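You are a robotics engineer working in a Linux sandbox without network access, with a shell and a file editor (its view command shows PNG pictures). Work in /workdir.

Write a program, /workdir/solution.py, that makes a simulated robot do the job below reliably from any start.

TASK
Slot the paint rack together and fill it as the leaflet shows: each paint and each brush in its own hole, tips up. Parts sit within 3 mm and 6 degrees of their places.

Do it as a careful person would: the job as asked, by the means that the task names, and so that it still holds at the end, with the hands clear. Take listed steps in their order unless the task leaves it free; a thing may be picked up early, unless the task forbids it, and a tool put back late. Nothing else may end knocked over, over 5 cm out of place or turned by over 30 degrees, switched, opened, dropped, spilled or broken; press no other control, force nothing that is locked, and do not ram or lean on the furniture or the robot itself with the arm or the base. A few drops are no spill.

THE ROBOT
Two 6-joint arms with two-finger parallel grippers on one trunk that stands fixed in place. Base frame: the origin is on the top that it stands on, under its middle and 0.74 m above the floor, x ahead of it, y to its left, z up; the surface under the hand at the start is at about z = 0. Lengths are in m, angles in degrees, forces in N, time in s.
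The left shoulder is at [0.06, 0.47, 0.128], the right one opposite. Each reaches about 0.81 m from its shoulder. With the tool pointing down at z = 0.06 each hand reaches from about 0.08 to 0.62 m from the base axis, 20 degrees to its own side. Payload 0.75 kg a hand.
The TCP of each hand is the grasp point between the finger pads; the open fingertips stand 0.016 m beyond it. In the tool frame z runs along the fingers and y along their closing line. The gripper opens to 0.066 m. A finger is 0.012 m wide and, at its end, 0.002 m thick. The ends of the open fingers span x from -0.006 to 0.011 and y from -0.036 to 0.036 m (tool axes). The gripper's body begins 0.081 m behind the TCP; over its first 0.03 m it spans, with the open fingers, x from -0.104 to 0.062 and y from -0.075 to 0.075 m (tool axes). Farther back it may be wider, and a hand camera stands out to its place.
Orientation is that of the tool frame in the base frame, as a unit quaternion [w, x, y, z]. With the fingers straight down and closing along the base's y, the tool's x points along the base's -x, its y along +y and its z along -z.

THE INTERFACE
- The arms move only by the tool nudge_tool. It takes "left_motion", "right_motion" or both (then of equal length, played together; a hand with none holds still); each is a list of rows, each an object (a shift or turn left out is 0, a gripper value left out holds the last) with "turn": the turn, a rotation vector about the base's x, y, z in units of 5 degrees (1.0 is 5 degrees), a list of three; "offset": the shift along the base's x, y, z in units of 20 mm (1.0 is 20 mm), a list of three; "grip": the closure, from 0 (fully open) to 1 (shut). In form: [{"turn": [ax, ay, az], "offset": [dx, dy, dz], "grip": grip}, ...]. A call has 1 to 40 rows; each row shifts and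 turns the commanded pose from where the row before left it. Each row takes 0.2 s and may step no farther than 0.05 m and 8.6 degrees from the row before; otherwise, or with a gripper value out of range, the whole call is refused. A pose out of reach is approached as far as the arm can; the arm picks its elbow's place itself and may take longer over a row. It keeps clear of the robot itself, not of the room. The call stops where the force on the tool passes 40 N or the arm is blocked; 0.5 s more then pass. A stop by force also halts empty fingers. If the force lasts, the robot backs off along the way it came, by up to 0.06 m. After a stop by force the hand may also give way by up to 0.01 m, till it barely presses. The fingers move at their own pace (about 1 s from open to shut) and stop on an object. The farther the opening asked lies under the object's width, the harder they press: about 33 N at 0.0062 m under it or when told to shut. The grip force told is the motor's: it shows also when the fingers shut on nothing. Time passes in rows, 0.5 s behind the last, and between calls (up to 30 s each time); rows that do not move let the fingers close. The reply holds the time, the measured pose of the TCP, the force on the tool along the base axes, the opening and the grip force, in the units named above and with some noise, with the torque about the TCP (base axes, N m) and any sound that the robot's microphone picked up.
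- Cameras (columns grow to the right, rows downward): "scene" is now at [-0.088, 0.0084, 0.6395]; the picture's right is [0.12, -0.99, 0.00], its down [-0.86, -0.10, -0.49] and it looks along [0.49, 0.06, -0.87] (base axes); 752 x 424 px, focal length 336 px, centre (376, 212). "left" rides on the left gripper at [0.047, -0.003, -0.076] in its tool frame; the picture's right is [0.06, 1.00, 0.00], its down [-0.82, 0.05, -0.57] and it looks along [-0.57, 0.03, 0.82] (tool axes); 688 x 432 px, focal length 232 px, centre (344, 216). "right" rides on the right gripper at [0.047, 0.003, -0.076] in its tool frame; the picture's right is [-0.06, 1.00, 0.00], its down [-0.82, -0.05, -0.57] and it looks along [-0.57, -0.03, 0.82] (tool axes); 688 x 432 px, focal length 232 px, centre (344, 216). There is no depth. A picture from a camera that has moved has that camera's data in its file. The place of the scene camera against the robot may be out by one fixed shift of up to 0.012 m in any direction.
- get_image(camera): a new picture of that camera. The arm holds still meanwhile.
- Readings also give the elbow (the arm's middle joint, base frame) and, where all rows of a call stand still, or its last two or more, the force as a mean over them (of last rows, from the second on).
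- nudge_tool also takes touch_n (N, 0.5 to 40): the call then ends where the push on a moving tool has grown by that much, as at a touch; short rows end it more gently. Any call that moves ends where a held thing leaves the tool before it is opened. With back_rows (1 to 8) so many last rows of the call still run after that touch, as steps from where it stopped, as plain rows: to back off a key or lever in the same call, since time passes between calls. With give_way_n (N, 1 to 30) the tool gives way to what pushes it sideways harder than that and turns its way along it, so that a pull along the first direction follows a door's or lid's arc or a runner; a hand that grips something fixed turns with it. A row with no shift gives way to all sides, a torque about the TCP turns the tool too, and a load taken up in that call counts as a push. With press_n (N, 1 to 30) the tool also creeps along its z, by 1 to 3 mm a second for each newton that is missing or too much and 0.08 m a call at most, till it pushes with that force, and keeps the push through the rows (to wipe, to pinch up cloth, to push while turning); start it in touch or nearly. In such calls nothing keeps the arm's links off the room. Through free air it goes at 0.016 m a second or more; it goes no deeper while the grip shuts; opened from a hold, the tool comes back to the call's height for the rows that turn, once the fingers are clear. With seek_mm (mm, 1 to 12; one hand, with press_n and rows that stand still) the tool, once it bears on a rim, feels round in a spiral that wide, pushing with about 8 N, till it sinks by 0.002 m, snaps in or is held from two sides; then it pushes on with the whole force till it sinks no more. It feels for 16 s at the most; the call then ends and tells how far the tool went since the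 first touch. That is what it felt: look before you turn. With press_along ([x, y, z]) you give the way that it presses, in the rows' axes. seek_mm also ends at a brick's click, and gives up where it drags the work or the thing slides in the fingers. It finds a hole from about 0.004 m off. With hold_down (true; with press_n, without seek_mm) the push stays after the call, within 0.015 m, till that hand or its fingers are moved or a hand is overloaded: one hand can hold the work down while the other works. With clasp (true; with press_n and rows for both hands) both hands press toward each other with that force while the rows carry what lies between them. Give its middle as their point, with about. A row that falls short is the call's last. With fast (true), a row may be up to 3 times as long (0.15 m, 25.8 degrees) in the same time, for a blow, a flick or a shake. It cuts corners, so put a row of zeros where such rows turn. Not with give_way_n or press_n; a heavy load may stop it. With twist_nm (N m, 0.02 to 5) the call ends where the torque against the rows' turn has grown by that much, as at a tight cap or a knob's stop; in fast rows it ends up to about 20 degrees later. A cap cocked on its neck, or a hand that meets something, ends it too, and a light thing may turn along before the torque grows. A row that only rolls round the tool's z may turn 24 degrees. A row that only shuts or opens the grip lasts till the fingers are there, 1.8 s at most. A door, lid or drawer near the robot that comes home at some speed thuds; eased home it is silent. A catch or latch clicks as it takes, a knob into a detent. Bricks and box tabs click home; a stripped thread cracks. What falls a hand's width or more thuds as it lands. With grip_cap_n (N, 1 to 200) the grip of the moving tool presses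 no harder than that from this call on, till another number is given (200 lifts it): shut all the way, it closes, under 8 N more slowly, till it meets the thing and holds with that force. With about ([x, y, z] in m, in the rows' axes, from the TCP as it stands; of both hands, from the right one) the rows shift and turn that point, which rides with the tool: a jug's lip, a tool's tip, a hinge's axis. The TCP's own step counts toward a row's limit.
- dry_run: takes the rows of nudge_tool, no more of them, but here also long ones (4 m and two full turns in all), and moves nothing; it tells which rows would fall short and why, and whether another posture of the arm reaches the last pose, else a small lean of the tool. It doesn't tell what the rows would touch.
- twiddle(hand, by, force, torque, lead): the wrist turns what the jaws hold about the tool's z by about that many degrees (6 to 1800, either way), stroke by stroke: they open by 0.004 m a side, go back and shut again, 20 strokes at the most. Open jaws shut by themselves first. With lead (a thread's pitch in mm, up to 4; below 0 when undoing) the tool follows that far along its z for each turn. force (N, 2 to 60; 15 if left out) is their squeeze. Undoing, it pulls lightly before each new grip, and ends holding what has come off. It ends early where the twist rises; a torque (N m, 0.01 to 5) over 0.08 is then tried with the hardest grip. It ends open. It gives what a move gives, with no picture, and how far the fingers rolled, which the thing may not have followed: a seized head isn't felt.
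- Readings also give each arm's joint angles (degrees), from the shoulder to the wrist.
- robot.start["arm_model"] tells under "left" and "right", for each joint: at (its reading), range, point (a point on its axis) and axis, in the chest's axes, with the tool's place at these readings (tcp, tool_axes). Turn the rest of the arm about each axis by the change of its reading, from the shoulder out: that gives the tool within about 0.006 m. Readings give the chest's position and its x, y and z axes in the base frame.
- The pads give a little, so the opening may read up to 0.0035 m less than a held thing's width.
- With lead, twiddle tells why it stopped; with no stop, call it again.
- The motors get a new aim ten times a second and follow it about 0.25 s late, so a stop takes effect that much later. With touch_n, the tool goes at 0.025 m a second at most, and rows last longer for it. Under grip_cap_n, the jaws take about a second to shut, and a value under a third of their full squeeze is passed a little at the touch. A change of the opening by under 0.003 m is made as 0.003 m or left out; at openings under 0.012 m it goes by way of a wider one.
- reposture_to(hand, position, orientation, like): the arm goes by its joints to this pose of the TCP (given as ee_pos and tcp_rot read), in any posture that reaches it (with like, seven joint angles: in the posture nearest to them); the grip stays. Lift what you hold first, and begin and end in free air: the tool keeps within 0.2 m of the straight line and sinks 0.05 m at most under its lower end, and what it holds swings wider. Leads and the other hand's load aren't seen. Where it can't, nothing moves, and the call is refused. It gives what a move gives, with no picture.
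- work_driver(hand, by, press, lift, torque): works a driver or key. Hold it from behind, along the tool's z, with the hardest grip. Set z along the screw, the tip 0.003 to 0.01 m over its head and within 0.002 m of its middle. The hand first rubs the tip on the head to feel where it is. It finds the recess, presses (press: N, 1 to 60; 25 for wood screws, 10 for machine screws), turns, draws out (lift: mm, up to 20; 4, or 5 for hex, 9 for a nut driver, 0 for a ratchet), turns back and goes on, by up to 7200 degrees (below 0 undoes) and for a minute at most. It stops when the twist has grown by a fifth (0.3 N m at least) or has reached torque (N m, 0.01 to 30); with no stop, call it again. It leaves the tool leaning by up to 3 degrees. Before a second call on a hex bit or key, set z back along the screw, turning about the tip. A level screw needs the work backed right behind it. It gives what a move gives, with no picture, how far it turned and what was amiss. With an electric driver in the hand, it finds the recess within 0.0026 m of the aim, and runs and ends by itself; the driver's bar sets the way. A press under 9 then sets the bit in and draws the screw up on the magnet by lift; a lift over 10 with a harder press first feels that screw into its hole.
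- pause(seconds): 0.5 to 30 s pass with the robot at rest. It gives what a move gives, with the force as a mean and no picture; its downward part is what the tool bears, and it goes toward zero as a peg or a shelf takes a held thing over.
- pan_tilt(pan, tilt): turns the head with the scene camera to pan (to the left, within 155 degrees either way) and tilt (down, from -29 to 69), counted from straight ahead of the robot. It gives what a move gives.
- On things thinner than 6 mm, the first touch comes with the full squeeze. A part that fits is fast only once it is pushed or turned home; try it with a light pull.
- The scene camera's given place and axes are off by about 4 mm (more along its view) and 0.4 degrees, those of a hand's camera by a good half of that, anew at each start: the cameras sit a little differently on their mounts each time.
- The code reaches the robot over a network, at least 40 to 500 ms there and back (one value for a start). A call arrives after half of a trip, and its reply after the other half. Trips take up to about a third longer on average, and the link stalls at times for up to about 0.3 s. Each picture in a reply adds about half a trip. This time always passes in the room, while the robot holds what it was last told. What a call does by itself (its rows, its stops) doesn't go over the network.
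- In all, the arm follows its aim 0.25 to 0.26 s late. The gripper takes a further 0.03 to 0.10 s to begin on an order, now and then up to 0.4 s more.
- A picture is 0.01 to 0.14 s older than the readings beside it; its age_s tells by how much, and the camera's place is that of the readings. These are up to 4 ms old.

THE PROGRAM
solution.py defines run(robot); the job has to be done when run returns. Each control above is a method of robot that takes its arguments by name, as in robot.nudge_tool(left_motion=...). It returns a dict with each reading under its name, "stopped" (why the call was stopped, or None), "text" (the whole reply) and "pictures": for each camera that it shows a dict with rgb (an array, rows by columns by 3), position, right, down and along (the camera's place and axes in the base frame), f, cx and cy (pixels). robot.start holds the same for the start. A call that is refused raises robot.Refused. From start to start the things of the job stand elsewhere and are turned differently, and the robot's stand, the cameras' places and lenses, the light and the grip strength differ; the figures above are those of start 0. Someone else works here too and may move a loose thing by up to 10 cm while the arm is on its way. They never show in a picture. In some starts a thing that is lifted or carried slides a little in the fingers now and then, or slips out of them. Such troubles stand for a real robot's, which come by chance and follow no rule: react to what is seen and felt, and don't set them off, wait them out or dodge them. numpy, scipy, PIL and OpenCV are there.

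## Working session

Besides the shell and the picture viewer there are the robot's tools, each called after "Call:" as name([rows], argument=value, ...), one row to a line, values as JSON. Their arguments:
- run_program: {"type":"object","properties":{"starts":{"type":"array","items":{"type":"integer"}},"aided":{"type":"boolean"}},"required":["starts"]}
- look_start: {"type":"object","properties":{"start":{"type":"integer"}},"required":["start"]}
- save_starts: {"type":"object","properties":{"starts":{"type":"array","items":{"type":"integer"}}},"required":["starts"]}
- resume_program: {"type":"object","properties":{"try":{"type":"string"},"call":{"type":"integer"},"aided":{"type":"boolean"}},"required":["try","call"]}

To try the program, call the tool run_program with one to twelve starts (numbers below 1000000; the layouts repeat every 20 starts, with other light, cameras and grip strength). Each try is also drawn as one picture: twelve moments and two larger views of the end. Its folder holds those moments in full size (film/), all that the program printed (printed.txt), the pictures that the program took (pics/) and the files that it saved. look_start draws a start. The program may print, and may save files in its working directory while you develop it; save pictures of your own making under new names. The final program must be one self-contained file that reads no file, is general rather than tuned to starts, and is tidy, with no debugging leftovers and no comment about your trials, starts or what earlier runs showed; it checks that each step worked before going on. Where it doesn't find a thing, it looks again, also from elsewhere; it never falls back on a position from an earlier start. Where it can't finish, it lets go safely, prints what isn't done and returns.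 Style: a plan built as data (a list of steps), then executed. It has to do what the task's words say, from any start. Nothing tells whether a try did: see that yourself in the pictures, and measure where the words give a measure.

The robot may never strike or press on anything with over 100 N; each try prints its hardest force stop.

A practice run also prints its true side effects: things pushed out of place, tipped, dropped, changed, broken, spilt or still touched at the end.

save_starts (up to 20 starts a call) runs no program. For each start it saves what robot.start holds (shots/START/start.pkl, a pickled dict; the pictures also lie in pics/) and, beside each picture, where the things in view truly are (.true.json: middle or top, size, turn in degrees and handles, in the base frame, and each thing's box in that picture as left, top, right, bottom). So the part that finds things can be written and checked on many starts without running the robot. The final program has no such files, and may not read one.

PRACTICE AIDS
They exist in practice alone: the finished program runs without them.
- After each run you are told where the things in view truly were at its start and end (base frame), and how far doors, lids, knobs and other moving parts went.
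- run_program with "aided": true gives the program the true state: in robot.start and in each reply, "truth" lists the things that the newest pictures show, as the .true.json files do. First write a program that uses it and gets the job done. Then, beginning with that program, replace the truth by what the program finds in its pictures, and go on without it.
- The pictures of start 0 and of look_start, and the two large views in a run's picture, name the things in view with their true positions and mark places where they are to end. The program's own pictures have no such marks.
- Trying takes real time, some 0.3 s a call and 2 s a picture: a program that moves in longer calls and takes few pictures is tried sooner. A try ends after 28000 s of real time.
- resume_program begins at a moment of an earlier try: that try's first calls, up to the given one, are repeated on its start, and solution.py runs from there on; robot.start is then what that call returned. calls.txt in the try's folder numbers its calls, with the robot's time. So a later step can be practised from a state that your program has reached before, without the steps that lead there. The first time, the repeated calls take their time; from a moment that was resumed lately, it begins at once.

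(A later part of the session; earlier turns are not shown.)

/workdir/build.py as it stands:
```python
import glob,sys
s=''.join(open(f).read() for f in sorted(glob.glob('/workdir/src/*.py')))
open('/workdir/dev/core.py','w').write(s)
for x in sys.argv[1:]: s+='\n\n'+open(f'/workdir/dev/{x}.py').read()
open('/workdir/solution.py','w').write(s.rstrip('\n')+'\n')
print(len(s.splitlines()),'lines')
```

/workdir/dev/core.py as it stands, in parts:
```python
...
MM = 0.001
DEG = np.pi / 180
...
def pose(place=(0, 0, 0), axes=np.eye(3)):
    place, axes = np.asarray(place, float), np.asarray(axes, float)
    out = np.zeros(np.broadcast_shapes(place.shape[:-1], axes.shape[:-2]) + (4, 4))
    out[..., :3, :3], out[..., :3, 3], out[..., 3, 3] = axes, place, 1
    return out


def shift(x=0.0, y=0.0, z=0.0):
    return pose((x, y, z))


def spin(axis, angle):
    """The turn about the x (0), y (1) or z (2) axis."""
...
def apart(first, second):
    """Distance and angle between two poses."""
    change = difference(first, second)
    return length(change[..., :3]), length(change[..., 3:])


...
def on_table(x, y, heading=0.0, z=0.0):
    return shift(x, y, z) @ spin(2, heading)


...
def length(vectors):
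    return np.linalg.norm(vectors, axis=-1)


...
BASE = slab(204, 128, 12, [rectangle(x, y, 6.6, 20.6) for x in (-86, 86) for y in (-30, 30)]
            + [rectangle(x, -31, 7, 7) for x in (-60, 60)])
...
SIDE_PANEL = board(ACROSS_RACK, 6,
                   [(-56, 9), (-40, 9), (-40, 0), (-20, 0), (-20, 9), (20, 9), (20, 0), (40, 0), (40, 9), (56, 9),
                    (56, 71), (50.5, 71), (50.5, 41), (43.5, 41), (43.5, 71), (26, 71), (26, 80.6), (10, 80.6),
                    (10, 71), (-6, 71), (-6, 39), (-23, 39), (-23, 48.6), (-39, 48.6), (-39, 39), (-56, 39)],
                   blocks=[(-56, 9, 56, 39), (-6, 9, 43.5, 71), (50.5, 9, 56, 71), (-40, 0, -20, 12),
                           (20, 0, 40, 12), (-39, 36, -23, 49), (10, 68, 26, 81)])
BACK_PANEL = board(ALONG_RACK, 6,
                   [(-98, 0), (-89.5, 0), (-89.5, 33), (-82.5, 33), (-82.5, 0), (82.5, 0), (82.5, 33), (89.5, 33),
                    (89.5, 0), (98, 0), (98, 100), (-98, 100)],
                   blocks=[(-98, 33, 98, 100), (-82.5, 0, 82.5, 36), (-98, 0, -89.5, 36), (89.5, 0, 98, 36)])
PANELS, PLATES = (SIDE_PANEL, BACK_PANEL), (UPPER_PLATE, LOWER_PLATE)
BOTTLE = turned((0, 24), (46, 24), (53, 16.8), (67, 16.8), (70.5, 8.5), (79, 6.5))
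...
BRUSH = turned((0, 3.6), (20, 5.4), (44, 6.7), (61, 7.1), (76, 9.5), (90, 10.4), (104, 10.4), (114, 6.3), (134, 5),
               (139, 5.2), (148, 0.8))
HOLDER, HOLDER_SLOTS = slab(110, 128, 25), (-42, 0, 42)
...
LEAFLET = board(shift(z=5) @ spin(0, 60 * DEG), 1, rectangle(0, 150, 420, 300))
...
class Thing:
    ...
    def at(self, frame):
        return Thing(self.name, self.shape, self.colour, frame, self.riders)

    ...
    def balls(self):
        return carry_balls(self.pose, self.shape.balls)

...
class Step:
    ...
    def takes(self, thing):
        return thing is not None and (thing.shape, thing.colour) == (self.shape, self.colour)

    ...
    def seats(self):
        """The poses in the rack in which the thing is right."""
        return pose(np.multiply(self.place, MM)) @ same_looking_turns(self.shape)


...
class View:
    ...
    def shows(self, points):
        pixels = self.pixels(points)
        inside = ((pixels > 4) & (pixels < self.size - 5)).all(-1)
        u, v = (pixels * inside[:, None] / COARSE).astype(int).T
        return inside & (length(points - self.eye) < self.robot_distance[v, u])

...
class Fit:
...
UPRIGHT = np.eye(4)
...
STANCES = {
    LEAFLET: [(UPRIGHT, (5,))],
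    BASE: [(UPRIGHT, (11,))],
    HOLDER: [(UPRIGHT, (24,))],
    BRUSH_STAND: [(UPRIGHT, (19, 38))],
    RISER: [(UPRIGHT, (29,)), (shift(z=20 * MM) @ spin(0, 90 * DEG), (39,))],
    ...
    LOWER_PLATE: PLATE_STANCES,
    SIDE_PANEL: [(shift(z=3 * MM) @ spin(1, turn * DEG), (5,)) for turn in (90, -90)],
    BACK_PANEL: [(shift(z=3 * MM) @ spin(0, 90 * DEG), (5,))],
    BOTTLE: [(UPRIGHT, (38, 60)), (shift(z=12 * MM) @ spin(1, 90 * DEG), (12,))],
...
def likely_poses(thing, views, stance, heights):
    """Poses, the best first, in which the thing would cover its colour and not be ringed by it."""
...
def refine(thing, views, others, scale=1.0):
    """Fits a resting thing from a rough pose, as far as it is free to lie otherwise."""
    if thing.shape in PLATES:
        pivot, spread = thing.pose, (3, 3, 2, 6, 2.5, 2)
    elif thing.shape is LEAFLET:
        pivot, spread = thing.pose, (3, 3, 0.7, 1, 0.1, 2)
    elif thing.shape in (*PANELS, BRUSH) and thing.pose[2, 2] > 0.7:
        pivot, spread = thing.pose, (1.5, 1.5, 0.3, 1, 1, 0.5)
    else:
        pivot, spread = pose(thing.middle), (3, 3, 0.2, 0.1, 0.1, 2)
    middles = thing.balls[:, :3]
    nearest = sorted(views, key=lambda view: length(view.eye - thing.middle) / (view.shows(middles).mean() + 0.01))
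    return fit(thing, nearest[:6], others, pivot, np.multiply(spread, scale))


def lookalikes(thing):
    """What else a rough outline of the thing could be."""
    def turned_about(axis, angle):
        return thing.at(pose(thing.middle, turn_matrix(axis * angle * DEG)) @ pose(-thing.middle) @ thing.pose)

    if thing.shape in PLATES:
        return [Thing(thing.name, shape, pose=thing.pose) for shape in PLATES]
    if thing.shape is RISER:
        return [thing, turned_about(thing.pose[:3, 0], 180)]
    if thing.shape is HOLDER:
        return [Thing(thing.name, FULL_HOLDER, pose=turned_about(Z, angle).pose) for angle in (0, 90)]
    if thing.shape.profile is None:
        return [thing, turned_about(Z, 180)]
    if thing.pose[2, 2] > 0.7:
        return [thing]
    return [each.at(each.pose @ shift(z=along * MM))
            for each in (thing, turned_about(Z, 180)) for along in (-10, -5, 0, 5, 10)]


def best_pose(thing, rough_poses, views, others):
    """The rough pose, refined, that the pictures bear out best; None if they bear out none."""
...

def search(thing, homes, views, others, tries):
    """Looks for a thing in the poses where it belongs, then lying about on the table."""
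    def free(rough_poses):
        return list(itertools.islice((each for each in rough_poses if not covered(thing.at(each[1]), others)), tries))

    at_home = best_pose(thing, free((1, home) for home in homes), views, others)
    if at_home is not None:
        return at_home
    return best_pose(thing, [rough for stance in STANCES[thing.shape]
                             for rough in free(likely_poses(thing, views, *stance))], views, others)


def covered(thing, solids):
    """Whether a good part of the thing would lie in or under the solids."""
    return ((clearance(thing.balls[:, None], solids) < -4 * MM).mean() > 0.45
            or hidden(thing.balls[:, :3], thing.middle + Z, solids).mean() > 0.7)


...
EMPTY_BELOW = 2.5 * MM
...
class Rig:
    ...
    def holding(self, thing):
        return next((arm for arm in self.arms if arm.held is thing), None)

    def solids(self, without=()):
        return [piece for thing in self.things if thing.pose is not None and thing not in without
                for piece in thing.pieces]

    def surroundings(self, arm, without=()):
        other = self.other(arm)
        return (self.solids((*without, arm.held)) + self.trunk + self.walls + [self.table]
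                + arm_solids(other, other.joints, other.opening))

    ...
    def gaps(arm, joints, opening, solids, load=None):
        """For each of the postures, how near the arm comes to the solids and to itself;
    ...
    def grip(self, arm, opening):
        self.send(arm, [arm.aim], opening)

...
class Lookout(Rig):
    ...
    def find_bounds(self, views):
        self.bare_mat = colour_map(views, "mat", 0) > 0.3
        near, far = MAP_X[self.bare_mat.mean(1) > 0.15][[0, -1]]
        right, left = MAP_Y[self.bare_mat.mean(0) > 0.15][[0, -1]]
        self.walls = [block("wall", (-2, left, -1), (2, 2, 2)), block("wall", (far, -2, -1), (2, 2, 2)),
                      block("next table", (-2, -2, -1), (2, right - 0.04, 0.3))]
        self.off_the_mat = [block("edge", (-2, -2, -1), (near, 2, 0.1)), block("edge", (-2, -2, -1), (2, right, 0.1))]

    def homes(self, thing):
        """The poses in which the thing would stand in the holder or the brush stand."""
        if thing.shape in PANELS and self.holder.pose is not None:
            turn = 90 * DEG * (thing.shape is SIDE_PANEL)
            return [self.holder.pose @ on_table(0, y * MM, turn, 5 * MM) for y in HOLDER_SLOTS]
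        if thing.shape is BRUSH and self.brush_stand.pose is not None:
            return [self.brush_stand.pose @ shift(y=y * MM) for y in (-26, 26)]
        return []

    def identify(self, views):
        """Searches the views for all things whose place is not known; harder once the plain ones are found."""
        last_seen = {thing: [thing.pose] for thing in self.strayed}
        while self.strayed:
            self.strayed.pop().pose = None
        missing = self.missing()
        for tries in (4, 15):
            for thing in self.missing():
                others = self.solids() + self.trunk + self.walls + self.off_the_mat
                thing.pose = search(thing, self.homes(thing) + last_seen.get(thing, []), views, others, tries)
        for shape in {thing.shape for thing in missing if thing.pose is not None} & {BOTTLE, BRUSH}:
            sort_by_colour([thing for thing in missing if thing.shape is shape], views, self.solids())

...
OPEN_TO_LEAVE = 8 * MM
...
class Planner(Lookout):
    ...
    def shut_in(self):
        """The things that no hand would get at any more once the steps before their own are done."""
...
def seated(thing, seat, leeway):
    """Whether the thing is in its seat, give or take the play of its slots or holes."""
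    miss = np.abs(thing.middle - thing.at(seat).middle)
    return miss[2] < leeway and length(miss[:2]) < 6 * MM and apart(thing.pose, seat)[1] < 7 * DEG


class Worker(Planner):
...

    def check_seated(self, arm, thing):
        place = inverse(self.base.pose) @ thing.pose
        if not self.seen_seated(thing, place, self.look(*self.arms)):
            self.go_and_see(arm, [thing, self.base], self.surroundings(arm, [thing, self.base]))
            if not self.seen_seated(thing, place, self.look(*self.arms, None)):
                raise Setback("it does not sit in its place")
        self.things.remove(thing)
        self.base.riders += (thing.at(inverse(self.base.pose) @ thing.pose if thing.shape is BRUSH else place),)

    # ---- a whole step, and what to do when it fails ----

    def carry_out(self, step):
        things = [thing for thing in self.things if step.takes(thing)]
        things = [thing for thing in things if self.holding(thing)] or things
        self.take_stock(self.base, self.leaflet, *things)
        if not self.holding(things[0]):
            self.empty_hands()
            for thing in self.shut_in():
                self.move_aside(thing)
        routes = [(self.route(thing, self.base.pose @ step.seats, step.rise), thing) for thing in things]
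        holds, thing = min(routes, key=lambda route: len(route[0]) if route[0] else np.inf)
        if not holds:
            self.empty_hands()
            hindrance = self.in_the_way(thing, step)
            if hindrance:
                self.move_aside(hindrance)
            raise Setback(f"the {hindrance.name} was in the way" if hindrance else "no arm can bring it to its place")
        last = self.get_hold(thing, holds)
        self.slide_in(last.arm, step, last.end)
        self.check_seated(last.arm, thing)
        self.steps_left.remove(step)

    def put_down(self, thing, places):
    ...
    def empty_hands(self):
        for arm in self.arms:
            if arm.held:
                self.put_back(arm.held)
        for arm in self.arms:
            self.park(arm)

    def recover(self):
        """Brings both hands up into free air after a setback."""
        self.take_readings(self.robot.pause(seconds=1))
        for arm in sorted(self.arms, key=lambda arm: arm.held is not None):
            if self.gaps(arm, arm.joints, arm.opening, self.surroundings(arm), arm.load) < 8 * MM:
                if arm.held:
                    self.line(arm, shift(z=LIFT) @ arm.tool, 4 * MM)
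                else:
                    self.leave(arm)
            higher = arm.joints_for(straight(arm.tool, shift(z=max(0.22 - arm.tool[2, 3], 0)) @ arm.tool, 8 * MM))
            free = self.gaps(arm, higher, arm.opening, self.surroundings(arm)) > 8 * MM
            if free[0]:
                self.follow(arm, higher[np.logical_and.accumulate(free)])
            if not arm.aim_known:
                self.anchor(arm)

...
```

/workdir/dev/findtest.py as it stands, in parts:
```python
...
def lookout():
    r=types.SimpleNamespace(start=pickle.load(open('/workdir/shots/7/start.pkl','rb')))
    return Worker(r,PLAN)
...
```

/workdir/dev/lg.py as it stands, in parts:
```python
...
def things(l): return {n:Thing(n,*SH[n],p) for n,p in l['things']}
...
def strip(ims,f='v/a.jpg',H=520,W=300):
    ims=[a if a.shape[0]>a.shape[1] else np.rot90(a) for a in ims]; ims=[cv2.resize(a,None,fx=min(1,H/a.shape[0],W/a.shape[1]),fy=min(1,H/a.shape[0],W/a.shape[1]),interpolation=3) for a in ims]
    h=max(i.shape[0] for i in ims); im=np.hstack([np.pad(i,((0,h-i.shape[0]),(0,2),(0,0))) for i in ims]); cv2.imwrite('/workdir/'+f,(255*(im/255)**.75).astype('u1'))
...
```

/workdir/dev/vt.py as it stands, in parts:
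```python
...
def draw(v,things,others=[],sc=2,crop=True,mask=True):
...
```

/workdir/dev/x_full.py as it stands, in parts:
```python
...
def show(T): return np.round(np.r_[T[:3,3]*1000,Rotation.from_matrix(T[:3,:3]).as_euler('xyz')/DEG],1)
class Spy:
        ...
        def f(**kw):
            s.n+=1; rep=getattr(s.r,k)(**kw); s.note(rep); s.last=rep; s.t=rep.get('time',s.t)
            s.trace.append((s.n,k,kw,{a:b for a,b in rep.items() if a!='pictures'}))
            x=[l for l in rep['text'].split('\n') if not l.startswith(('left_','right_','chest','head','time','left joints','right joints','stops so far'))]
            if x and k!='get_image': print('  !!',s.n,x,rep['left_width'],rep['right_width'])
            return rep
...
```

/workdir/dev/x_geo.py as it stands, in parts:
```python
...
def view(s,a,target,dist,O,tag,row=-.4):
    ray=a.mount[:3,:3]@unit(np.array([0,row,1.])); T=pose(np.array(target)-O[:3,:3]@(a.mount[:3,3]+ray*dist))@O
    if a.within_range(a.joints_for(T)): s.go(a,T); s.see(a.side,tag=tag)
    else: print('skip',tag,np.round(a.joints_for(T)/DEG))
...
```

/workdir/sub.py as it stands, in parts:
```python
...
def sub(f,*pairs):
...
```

View /workdir/v/a.jpg

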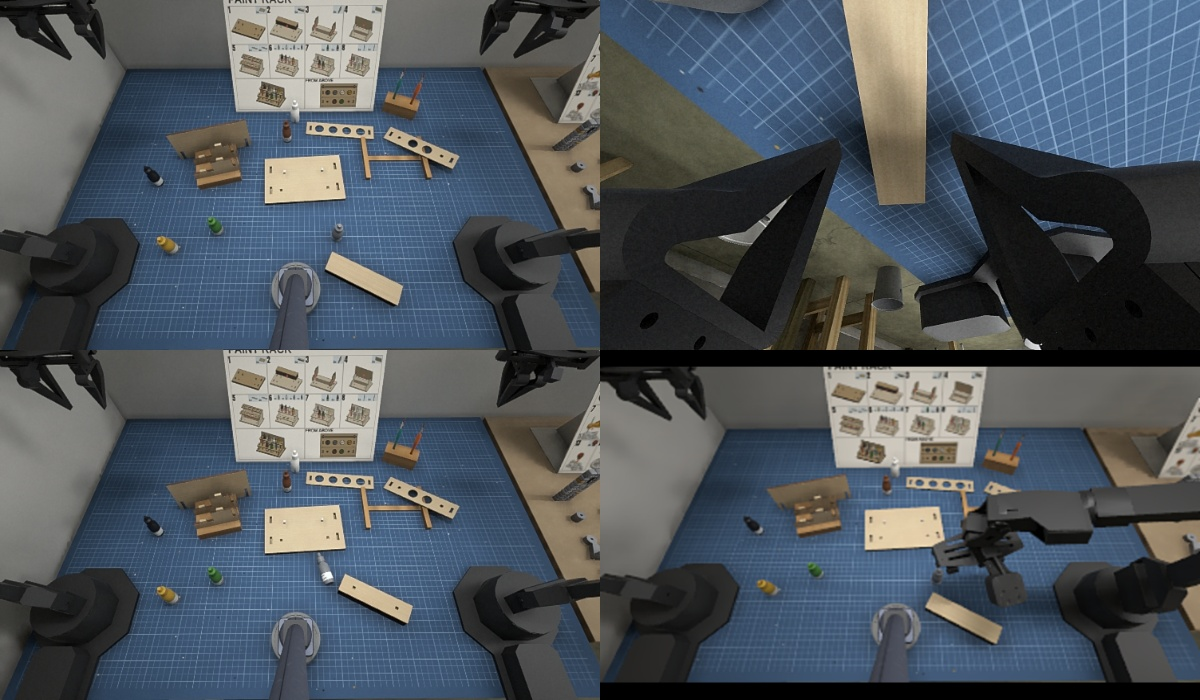

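```bash
cd /workdir && export OMP_NUM_THREADS=1 && cat > /tmp/a.py <<'E'
from dev.findtest import *
import dev.core as C
V,T=sv('024_start41'); s=lookout(); s.find_bounds(V)
for t in T:
    if any(k in t['name'] for k in('side','back','holder','rack')): print(t['name'],t['centre'],t['yaw'],t['tilt'])
s.things=[t for t in s.things if t.shape in (HOLDER,*PANELS,BASE,LEAFLET)]
s.identify(V)
for t in s.things: print(t.name,None if t.pose is None else show(t.pose))
t=[t for t in s.things if t.shape is SIDE_PANEL][0]
O=s.solids()+s.trunk+s.walls+s.off_the_mat
for h in s.homes(t):
    print(show(h),covered(t.at(h),O),[(round(f.match,2),int(f.edges),show(f.pose)) for e in lookalikes(t.at(h)) for f in [refine(e.at(refine(e,V,O,2).pose),V,O)]])
E
python3 - < /tmp/a.py
cat > /tmp/b.py <<'E'
from dev.findtest import *
V,T=sv('024_start46'); s=lookout(); s.find_bounds(V)
print([w.shape.boxes for w in s.walls])
for t in T:
    if 'leaf' in t['name']: print(t['name'],t['centre'],t['yaw'],t['tilt'])
t=s.leaflet; O=s.trunk+s.walls+s.off_the_mat
for sc,h in likely_poses(t,V,*STANCES[LEAFLET][0])[:5]:
    print(round(sc,2),show(h),covered(t.at(h),O),[(round(f.match,2),int(f.edges),show(f.pose)) for e in lookalikes(t.at(h)) for f in [refine(e.at(refine(e,V,O,2).pose),V,O)]])
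E
python3 - < /tmp/b.py; grep -A1 "FOUND" runs/024_start46/printed.txt | cut -c1-150 | head -5
```

```text
slotted rack base [0.166, 0.026, 0.011] -73.0 0
stepped side panel [0.421, 0.308, 0.046] 155.0 0
stepped side panel [0.383, 0.326, 0.046] 155.0 0
notched back panel [0.459, 0.29, 0.055] -115.0 0
slotted parts holder [0.421, 0.308, 0.013] -115.0 0
leaflet [542.   29.5   0.5   0.2  -0.1 -91.7]
base [163.6  26.9  -0.   -0.1  -0.1 -73.3]
holder [ 418.7  309.    -0.     0.1    0.1 -115.5]
back panel [457.2 290.9   4.7  -0.3   0.1  64.5]
right side panel None
left side panel None
[380.8 327.1   5.    0.1  -0.1 -25.5] False [(0.31, 425, array([381.7, 325.7,   4.8,   2.8,  -1.2, -23.4])), (0.3, 392, array([389.7, 341.3,   4.9,  -1.6,   2.2, 155.8]))]
[418.7 309.    5.    0.1  -0.1 -25.5] False [(0.32, 551, array([419.3, 308.9,   4.9,   0.2,  -0.3, -25.2])), (0.29, 567, array([428.4, 322.5,   5.2,  -0.4,   0.1, 154.2]))]
[456.6 291.    5.    0.1  -0.1 -25.5] True [(0.14, 341, array([454.5, 291.5,   4.9,  -0.1,  -1.2, -25.6])), (0.21, 566, array([463.4, 315.3,   5.2,  -1.6,   4. , 154. ]))]
[array([[[-2. ,  0.6, -1. ],
        [ 2. ,  2. ,  2. ]]]), array([[[ 0.7, -2. , -1. ],
        [ 2. ,  2. ,  2. ]]]), array([[[-2. , -2. , -1. ],
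        [ 2. , -0.6,  0.3]]])]
0.5 [678.  44.   0.   0.   0.  90.] False [(0.21, 1798, array([678.9,  44.9,   0.3,   4. ,  -0.6,  96.1])), (0.27, 861, array([660. ,  39.5,   0.4,  -0.9,  -0. , -91.4]))]
0.49 [584.1 -96.5   0.    0.    0.  162. ] False [(0.08, 1189, array([589. , -87.3,   1.1,  -2.1,  -0.1, 159.4])), (0.14, 1075, array([ 591.9, -136.6,   -0.6,    2.7,    0.2,  -24.1]))]
0.47 [ 718.1 -141.2    0.     0.     0.   168. ] True [(0.05, 1213, array([ 714.9, -136.6,   -0.2,   -5.1,    0.1,  169.9])), (0.18, 763, array([ 714.8, -138.2,   -0.7,    1.7,   -0.1,  -10.9]))]
0.47 [540.  32.   0.   0.   0.  90.] False [(0.2, 828, array([520.6,  23.8,  -0.9,   3.4,  -0.1,  89.8])), (0.29, 1278, array([520.1,  28. ,  -0.4,   0.6,  -0.1, -90.3]))]
0.43 [515.  91.   0.   0.   0.   0.] False [(0.11, 1575, array([512. , 103.6,  -0.9,  -4.5,  -0.2,  -7.4])), (0.18, 1709, array([ 511.9,  140.4,   -1.4,    1.4,    0.2, -178.4]))]
FOUND 55 26 leaflet NONE; base 0.92; holder 0.93; brush stand 0.96; back panel 0.82; riser 0.94; right side panel 0.74; left side panel 0.70; lower pl
STEP riser 55 94 131
--
FOUND 105 2 leaflet [519.9  72.3   0.1  -0.1   0.3 -90.3]0.94
  TRUE leaflet {}
```

```bash
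cd /workdir && export OMP_NUM_THREADS=1 && cat > /tmp/a.py <<'E'
from dev.findtest import *
V,T=sv('024_start41'); s=lookout(); s.find_bounds(V)
s.things=[t for t in s.things if t.shape in (HOLDER,*PANELS,BASE,LEAFLET)]
s.identify(V)
t=[t for t in s.things if t.shape is SIDE_PANEL][0]
O=s.solids()+s.trunk+s.walls+s.off_the_mat
H=s.homes(t); a=t.at(H[0]); b=t.at(H[1])
print([show(e.pose) for e in lookalikes(a)], a.middle)
m=a.balls[:,:3]
N=sorted(V, key=lambda view: length(view.eye - a.middle) / (view.shows(m).mean() + 0.01))[:6]
ims=[draw(v,[a,b],O,sc=3,mask=False) for v in N]
strip(ims,H=400,W=200)
E
python3 - < /tmp/a.py
```

```text
[array([380.8, 327.1,   5. ,   0.1,  -0.1, -25.5]), array([390.9, 348.6,   5. ,   0.1,  -0.1, 154.5])] [0.4 0.3 0. ]
```

View /workdir/v/a.jpg

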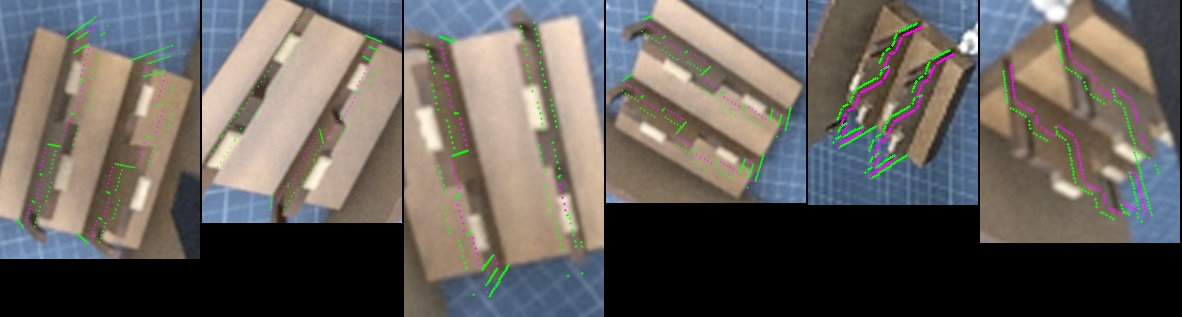

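```bash
cd /workdir && cat sub.py && python3 - <<'E'
from sub import sub
sub('60',
("""    if thing.shape in PLATES:
        return [Thing(thing.name, shape, pose=thing.pose) for shape in PLATES]
""","""    def slid(axis, step):
        return [each.at(each.pose @ pose(axis * count * step))
                for each in (thing, turned_about(Z, 180)) for count in range(-2, 3)]

    if thing.shape in PLATES:
        return [Thing(thing.name, shape, pose=thing.pose) for shape in PLATES]
"""),
("""    if thing.shape.profile is None:
        return [thing, turned_about(Z, 180)]
    if thing.pose[2, 2] > 0.7:
        return [thing]
    return [each.at(each.pose @ shift(z=along * MM))
            for each in (thing, turned_about(Z, 180)) for along in (-10, -5, 0, 5, 10)]
""","""    if thing.shape is LEAFLET:
        return slid(X, 25 * MM)
    if thing.shape in (BASE, BACK_PANEL):
        return [thing, turned_about(Z, 180)]
    if thing.shape in (BOTTLE, BRUSH) and thing.pose[2, 2] < 0.7:
        return slid(Z, 5 * MM)
    return [thing]
"""),
("""    at_home = best_pose(thing, free((1, home) for home in homes), views, others)
""","""    at_home = best_pose(thing, [(1, home) for home in homes if not covered(thing.at(home), others)], views, others)
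"""),
("""    SIDE_PANEL: [(shift(z=3 * MM) @ spin(1, turn * DEG), (5,)) for turn in (90, -90)],
""","""    SIDE_PANEL: [(shift(z=3 * MM) @ spin(1, turn * DEG), (5,)) for turn in (90, -90)] + [(UPRIGHT, (24, 60))],
"""))
sub('75',
("""            turn = 90 * DEG * (thing.shape is SIDE_PANEL)
            return [self.holder.pose @ on_table(0, y * MM, turn, 5 * MM) for y in HOLDER_SLOTS]
""","""            return [self.holder.pose @ on_table(0, y * MM, turn * DEG, 5 * MM)
                    for y in HOLDER_SLOTS for turn in ((90, -90) if thing.shape is SIDE_PANEL else (0,))]
"""),
("""        last_seen = {thing: [thing.pose] for thing in self.strayed}
        while self.strayed:
            self.strayed.pop().pose = None
        missing = self.missing()
        for tries in (4, 15):
            for thing in self.missing():
                others = self.solids() + self.trunk + self.walls + self.off_the_mat
                thing.pose = search(thing, self.homes(thing) + last_seen.get(thing, []), views, others, tries)
""","""        last_seen = {thing: [thing.pose] for thing in self.strayed}
        while self.strayed:
            self.strayed.pop().pose = None
        missing = self.missing()
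        for tries in (4, 15):
            for thing in self.missing():
                hints = self.homes(thing) + self.ways_in(thing) + last_seen.get(thing, [])
                others = self.solids() + self.trunk + self.walls + self.off_the_mat
                thing.pose = search(thing, hints, views, others, tries)
"""),
("""    def identify(self, views):""","""    def ways_in(self, thing):
        \"\"\"If the thing is due next: its seat in the rack, and where it would be caught just over that.\"\"\"
        return [shift(z=height * MM) @ self.base.pose @ step.seats[0] for step in self.steps_left[:1]
                if step.takes(thing) and self.base.pose is not None for height in (0, step.entries[-1])]

    def identify(self, views):"""))
sub('60',("""def search(thing, homes, views, others, tries):
    \"\"\"Looks for a thing in the poses where it belongs, then lying about on the table.\"\"\"""","""def search(thing, hints, views, others, tries):
    \"\"\"Looks for a thing in the poses hinted at, then lying about on the table.\"\"\""""),
("""    at_home = best_pose(thing, [(1, home) for home in homes if not covered(thing.at(home), others)], views, others)
    if at_home is not None:
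        return at_home
""","""    hinted = best_pose(thing, [(1, hint) for hint in hints if not covered(thing.at(hint), others)], views, others)
    if hinted is not None:
        return hinted
"""))
sub('90',
("""        if not self.holding(things[0]):
            self.empty_hands()
            for thing in self.shut_in():
""","""        if not self.holding(things[0]):
            self.empty_hands()
            for thing, seat in itertools.product(things, self.base.pose @ step.seats):
                if seated(thing, seat, 2 * MM):
                    thing.pose = seat
                    return self.check_seated(min(self.arms, key=lambda arm: apart(arm.tool, seat)[0]), thing, step)
            for thing in self.shut_in():
"""),
("""        self.check_seated(last.arm, thing)
        self.steps_left.remove(step)
""","""        self.check_seated(last.arm, thing, step)
"""),
("""    def check_seated(self, arm, thing):""","""    def check_seated(self, arm, thing, step):"""),
("""if thing.shape is BRUSH else place),)
""","""if thing.shape is BRUSH else place),)
        self.steps_left.remove(step)
"""),
("""            if self.gaps(arm, arm.joints, arm.opening, self.surroundings(arm), arm.load) < 8 * MM:
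""","""            if arm.opening < EMPTY_BELOW:
                self.grip(arm, OPEN_TO_LEAVE)
            if self.gaps(arm, arm.joints, arm.opening, self.surroundings(arm), arm.load) < 8 * MM:
"""))
E
export OMP_NUM_THREADS=1; python3 build.py x_full; time python3 dev/findtest.py 024 023
```

```text
import glob
def sub(f,*pairs):
    f=(glob.glob('/workdir/src/'+f+'*')+glob.glob('/workdir/dev/'+f+'*'))[0]; s=open(f).read()
    for a,b in pairs:
        if isinstance(a,tuple):
            i=s.index(a[0]); j=s.index(a[1],i+1) if a[1] else len(s); s=s[:i]+b+s[j:]
        else:
            assert a in s,(f,a); s=s.replace(a,b)
    open(f,'w').write(s)
2080 lines
024_start40 19s leaflet 0.99
024_start41 23s leaflet 0.99; grey 0.72
024_start42 19s leaflet 0.99; side 0.71; side 0.69
024_start43 19s leaflet 1.00; side 0.74
024_start44 23s leaflet 1.00; side 0.73; side 0.72; grey 0.73
024_start46 28s leaflet 0.98; side 0.70
024_start49 19s leaflet 0.95; side 0.73; side 0.72; grey 0.73
024_start51 21s leaflet 0.99; side 0.72; side 0.71
023_start21 20s leaflet 0.99; grey 0.73
023_start22 18s leaflet 0.98; side 0.69; side 0.64
023_start25 22s leaflet 0.99; side 0.70
023_start27 19s leaflet 0.99
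023_start28 18s leaflet 0.99; side 0.69; side 0.65
023_start30 18s leaflet 0.98; side 0.73; grey 0.71
023_start35 16s leaflet 1.00
023_start36 16s leaflet 0.99; side 0.74; green 0.72; orange 0.73
023_start37 16s leaflet 0.99; side 0.70; side 0.71
023_start38 16s leaflet 0.99; back 0.69
023_start39 15s leaflet 0.99
real	3m10.581s
user	6m6.210s
sys	0m2.366s
```

```bash
cd /workdir
python3 build.py x_full
```

```text
2080 lines
```

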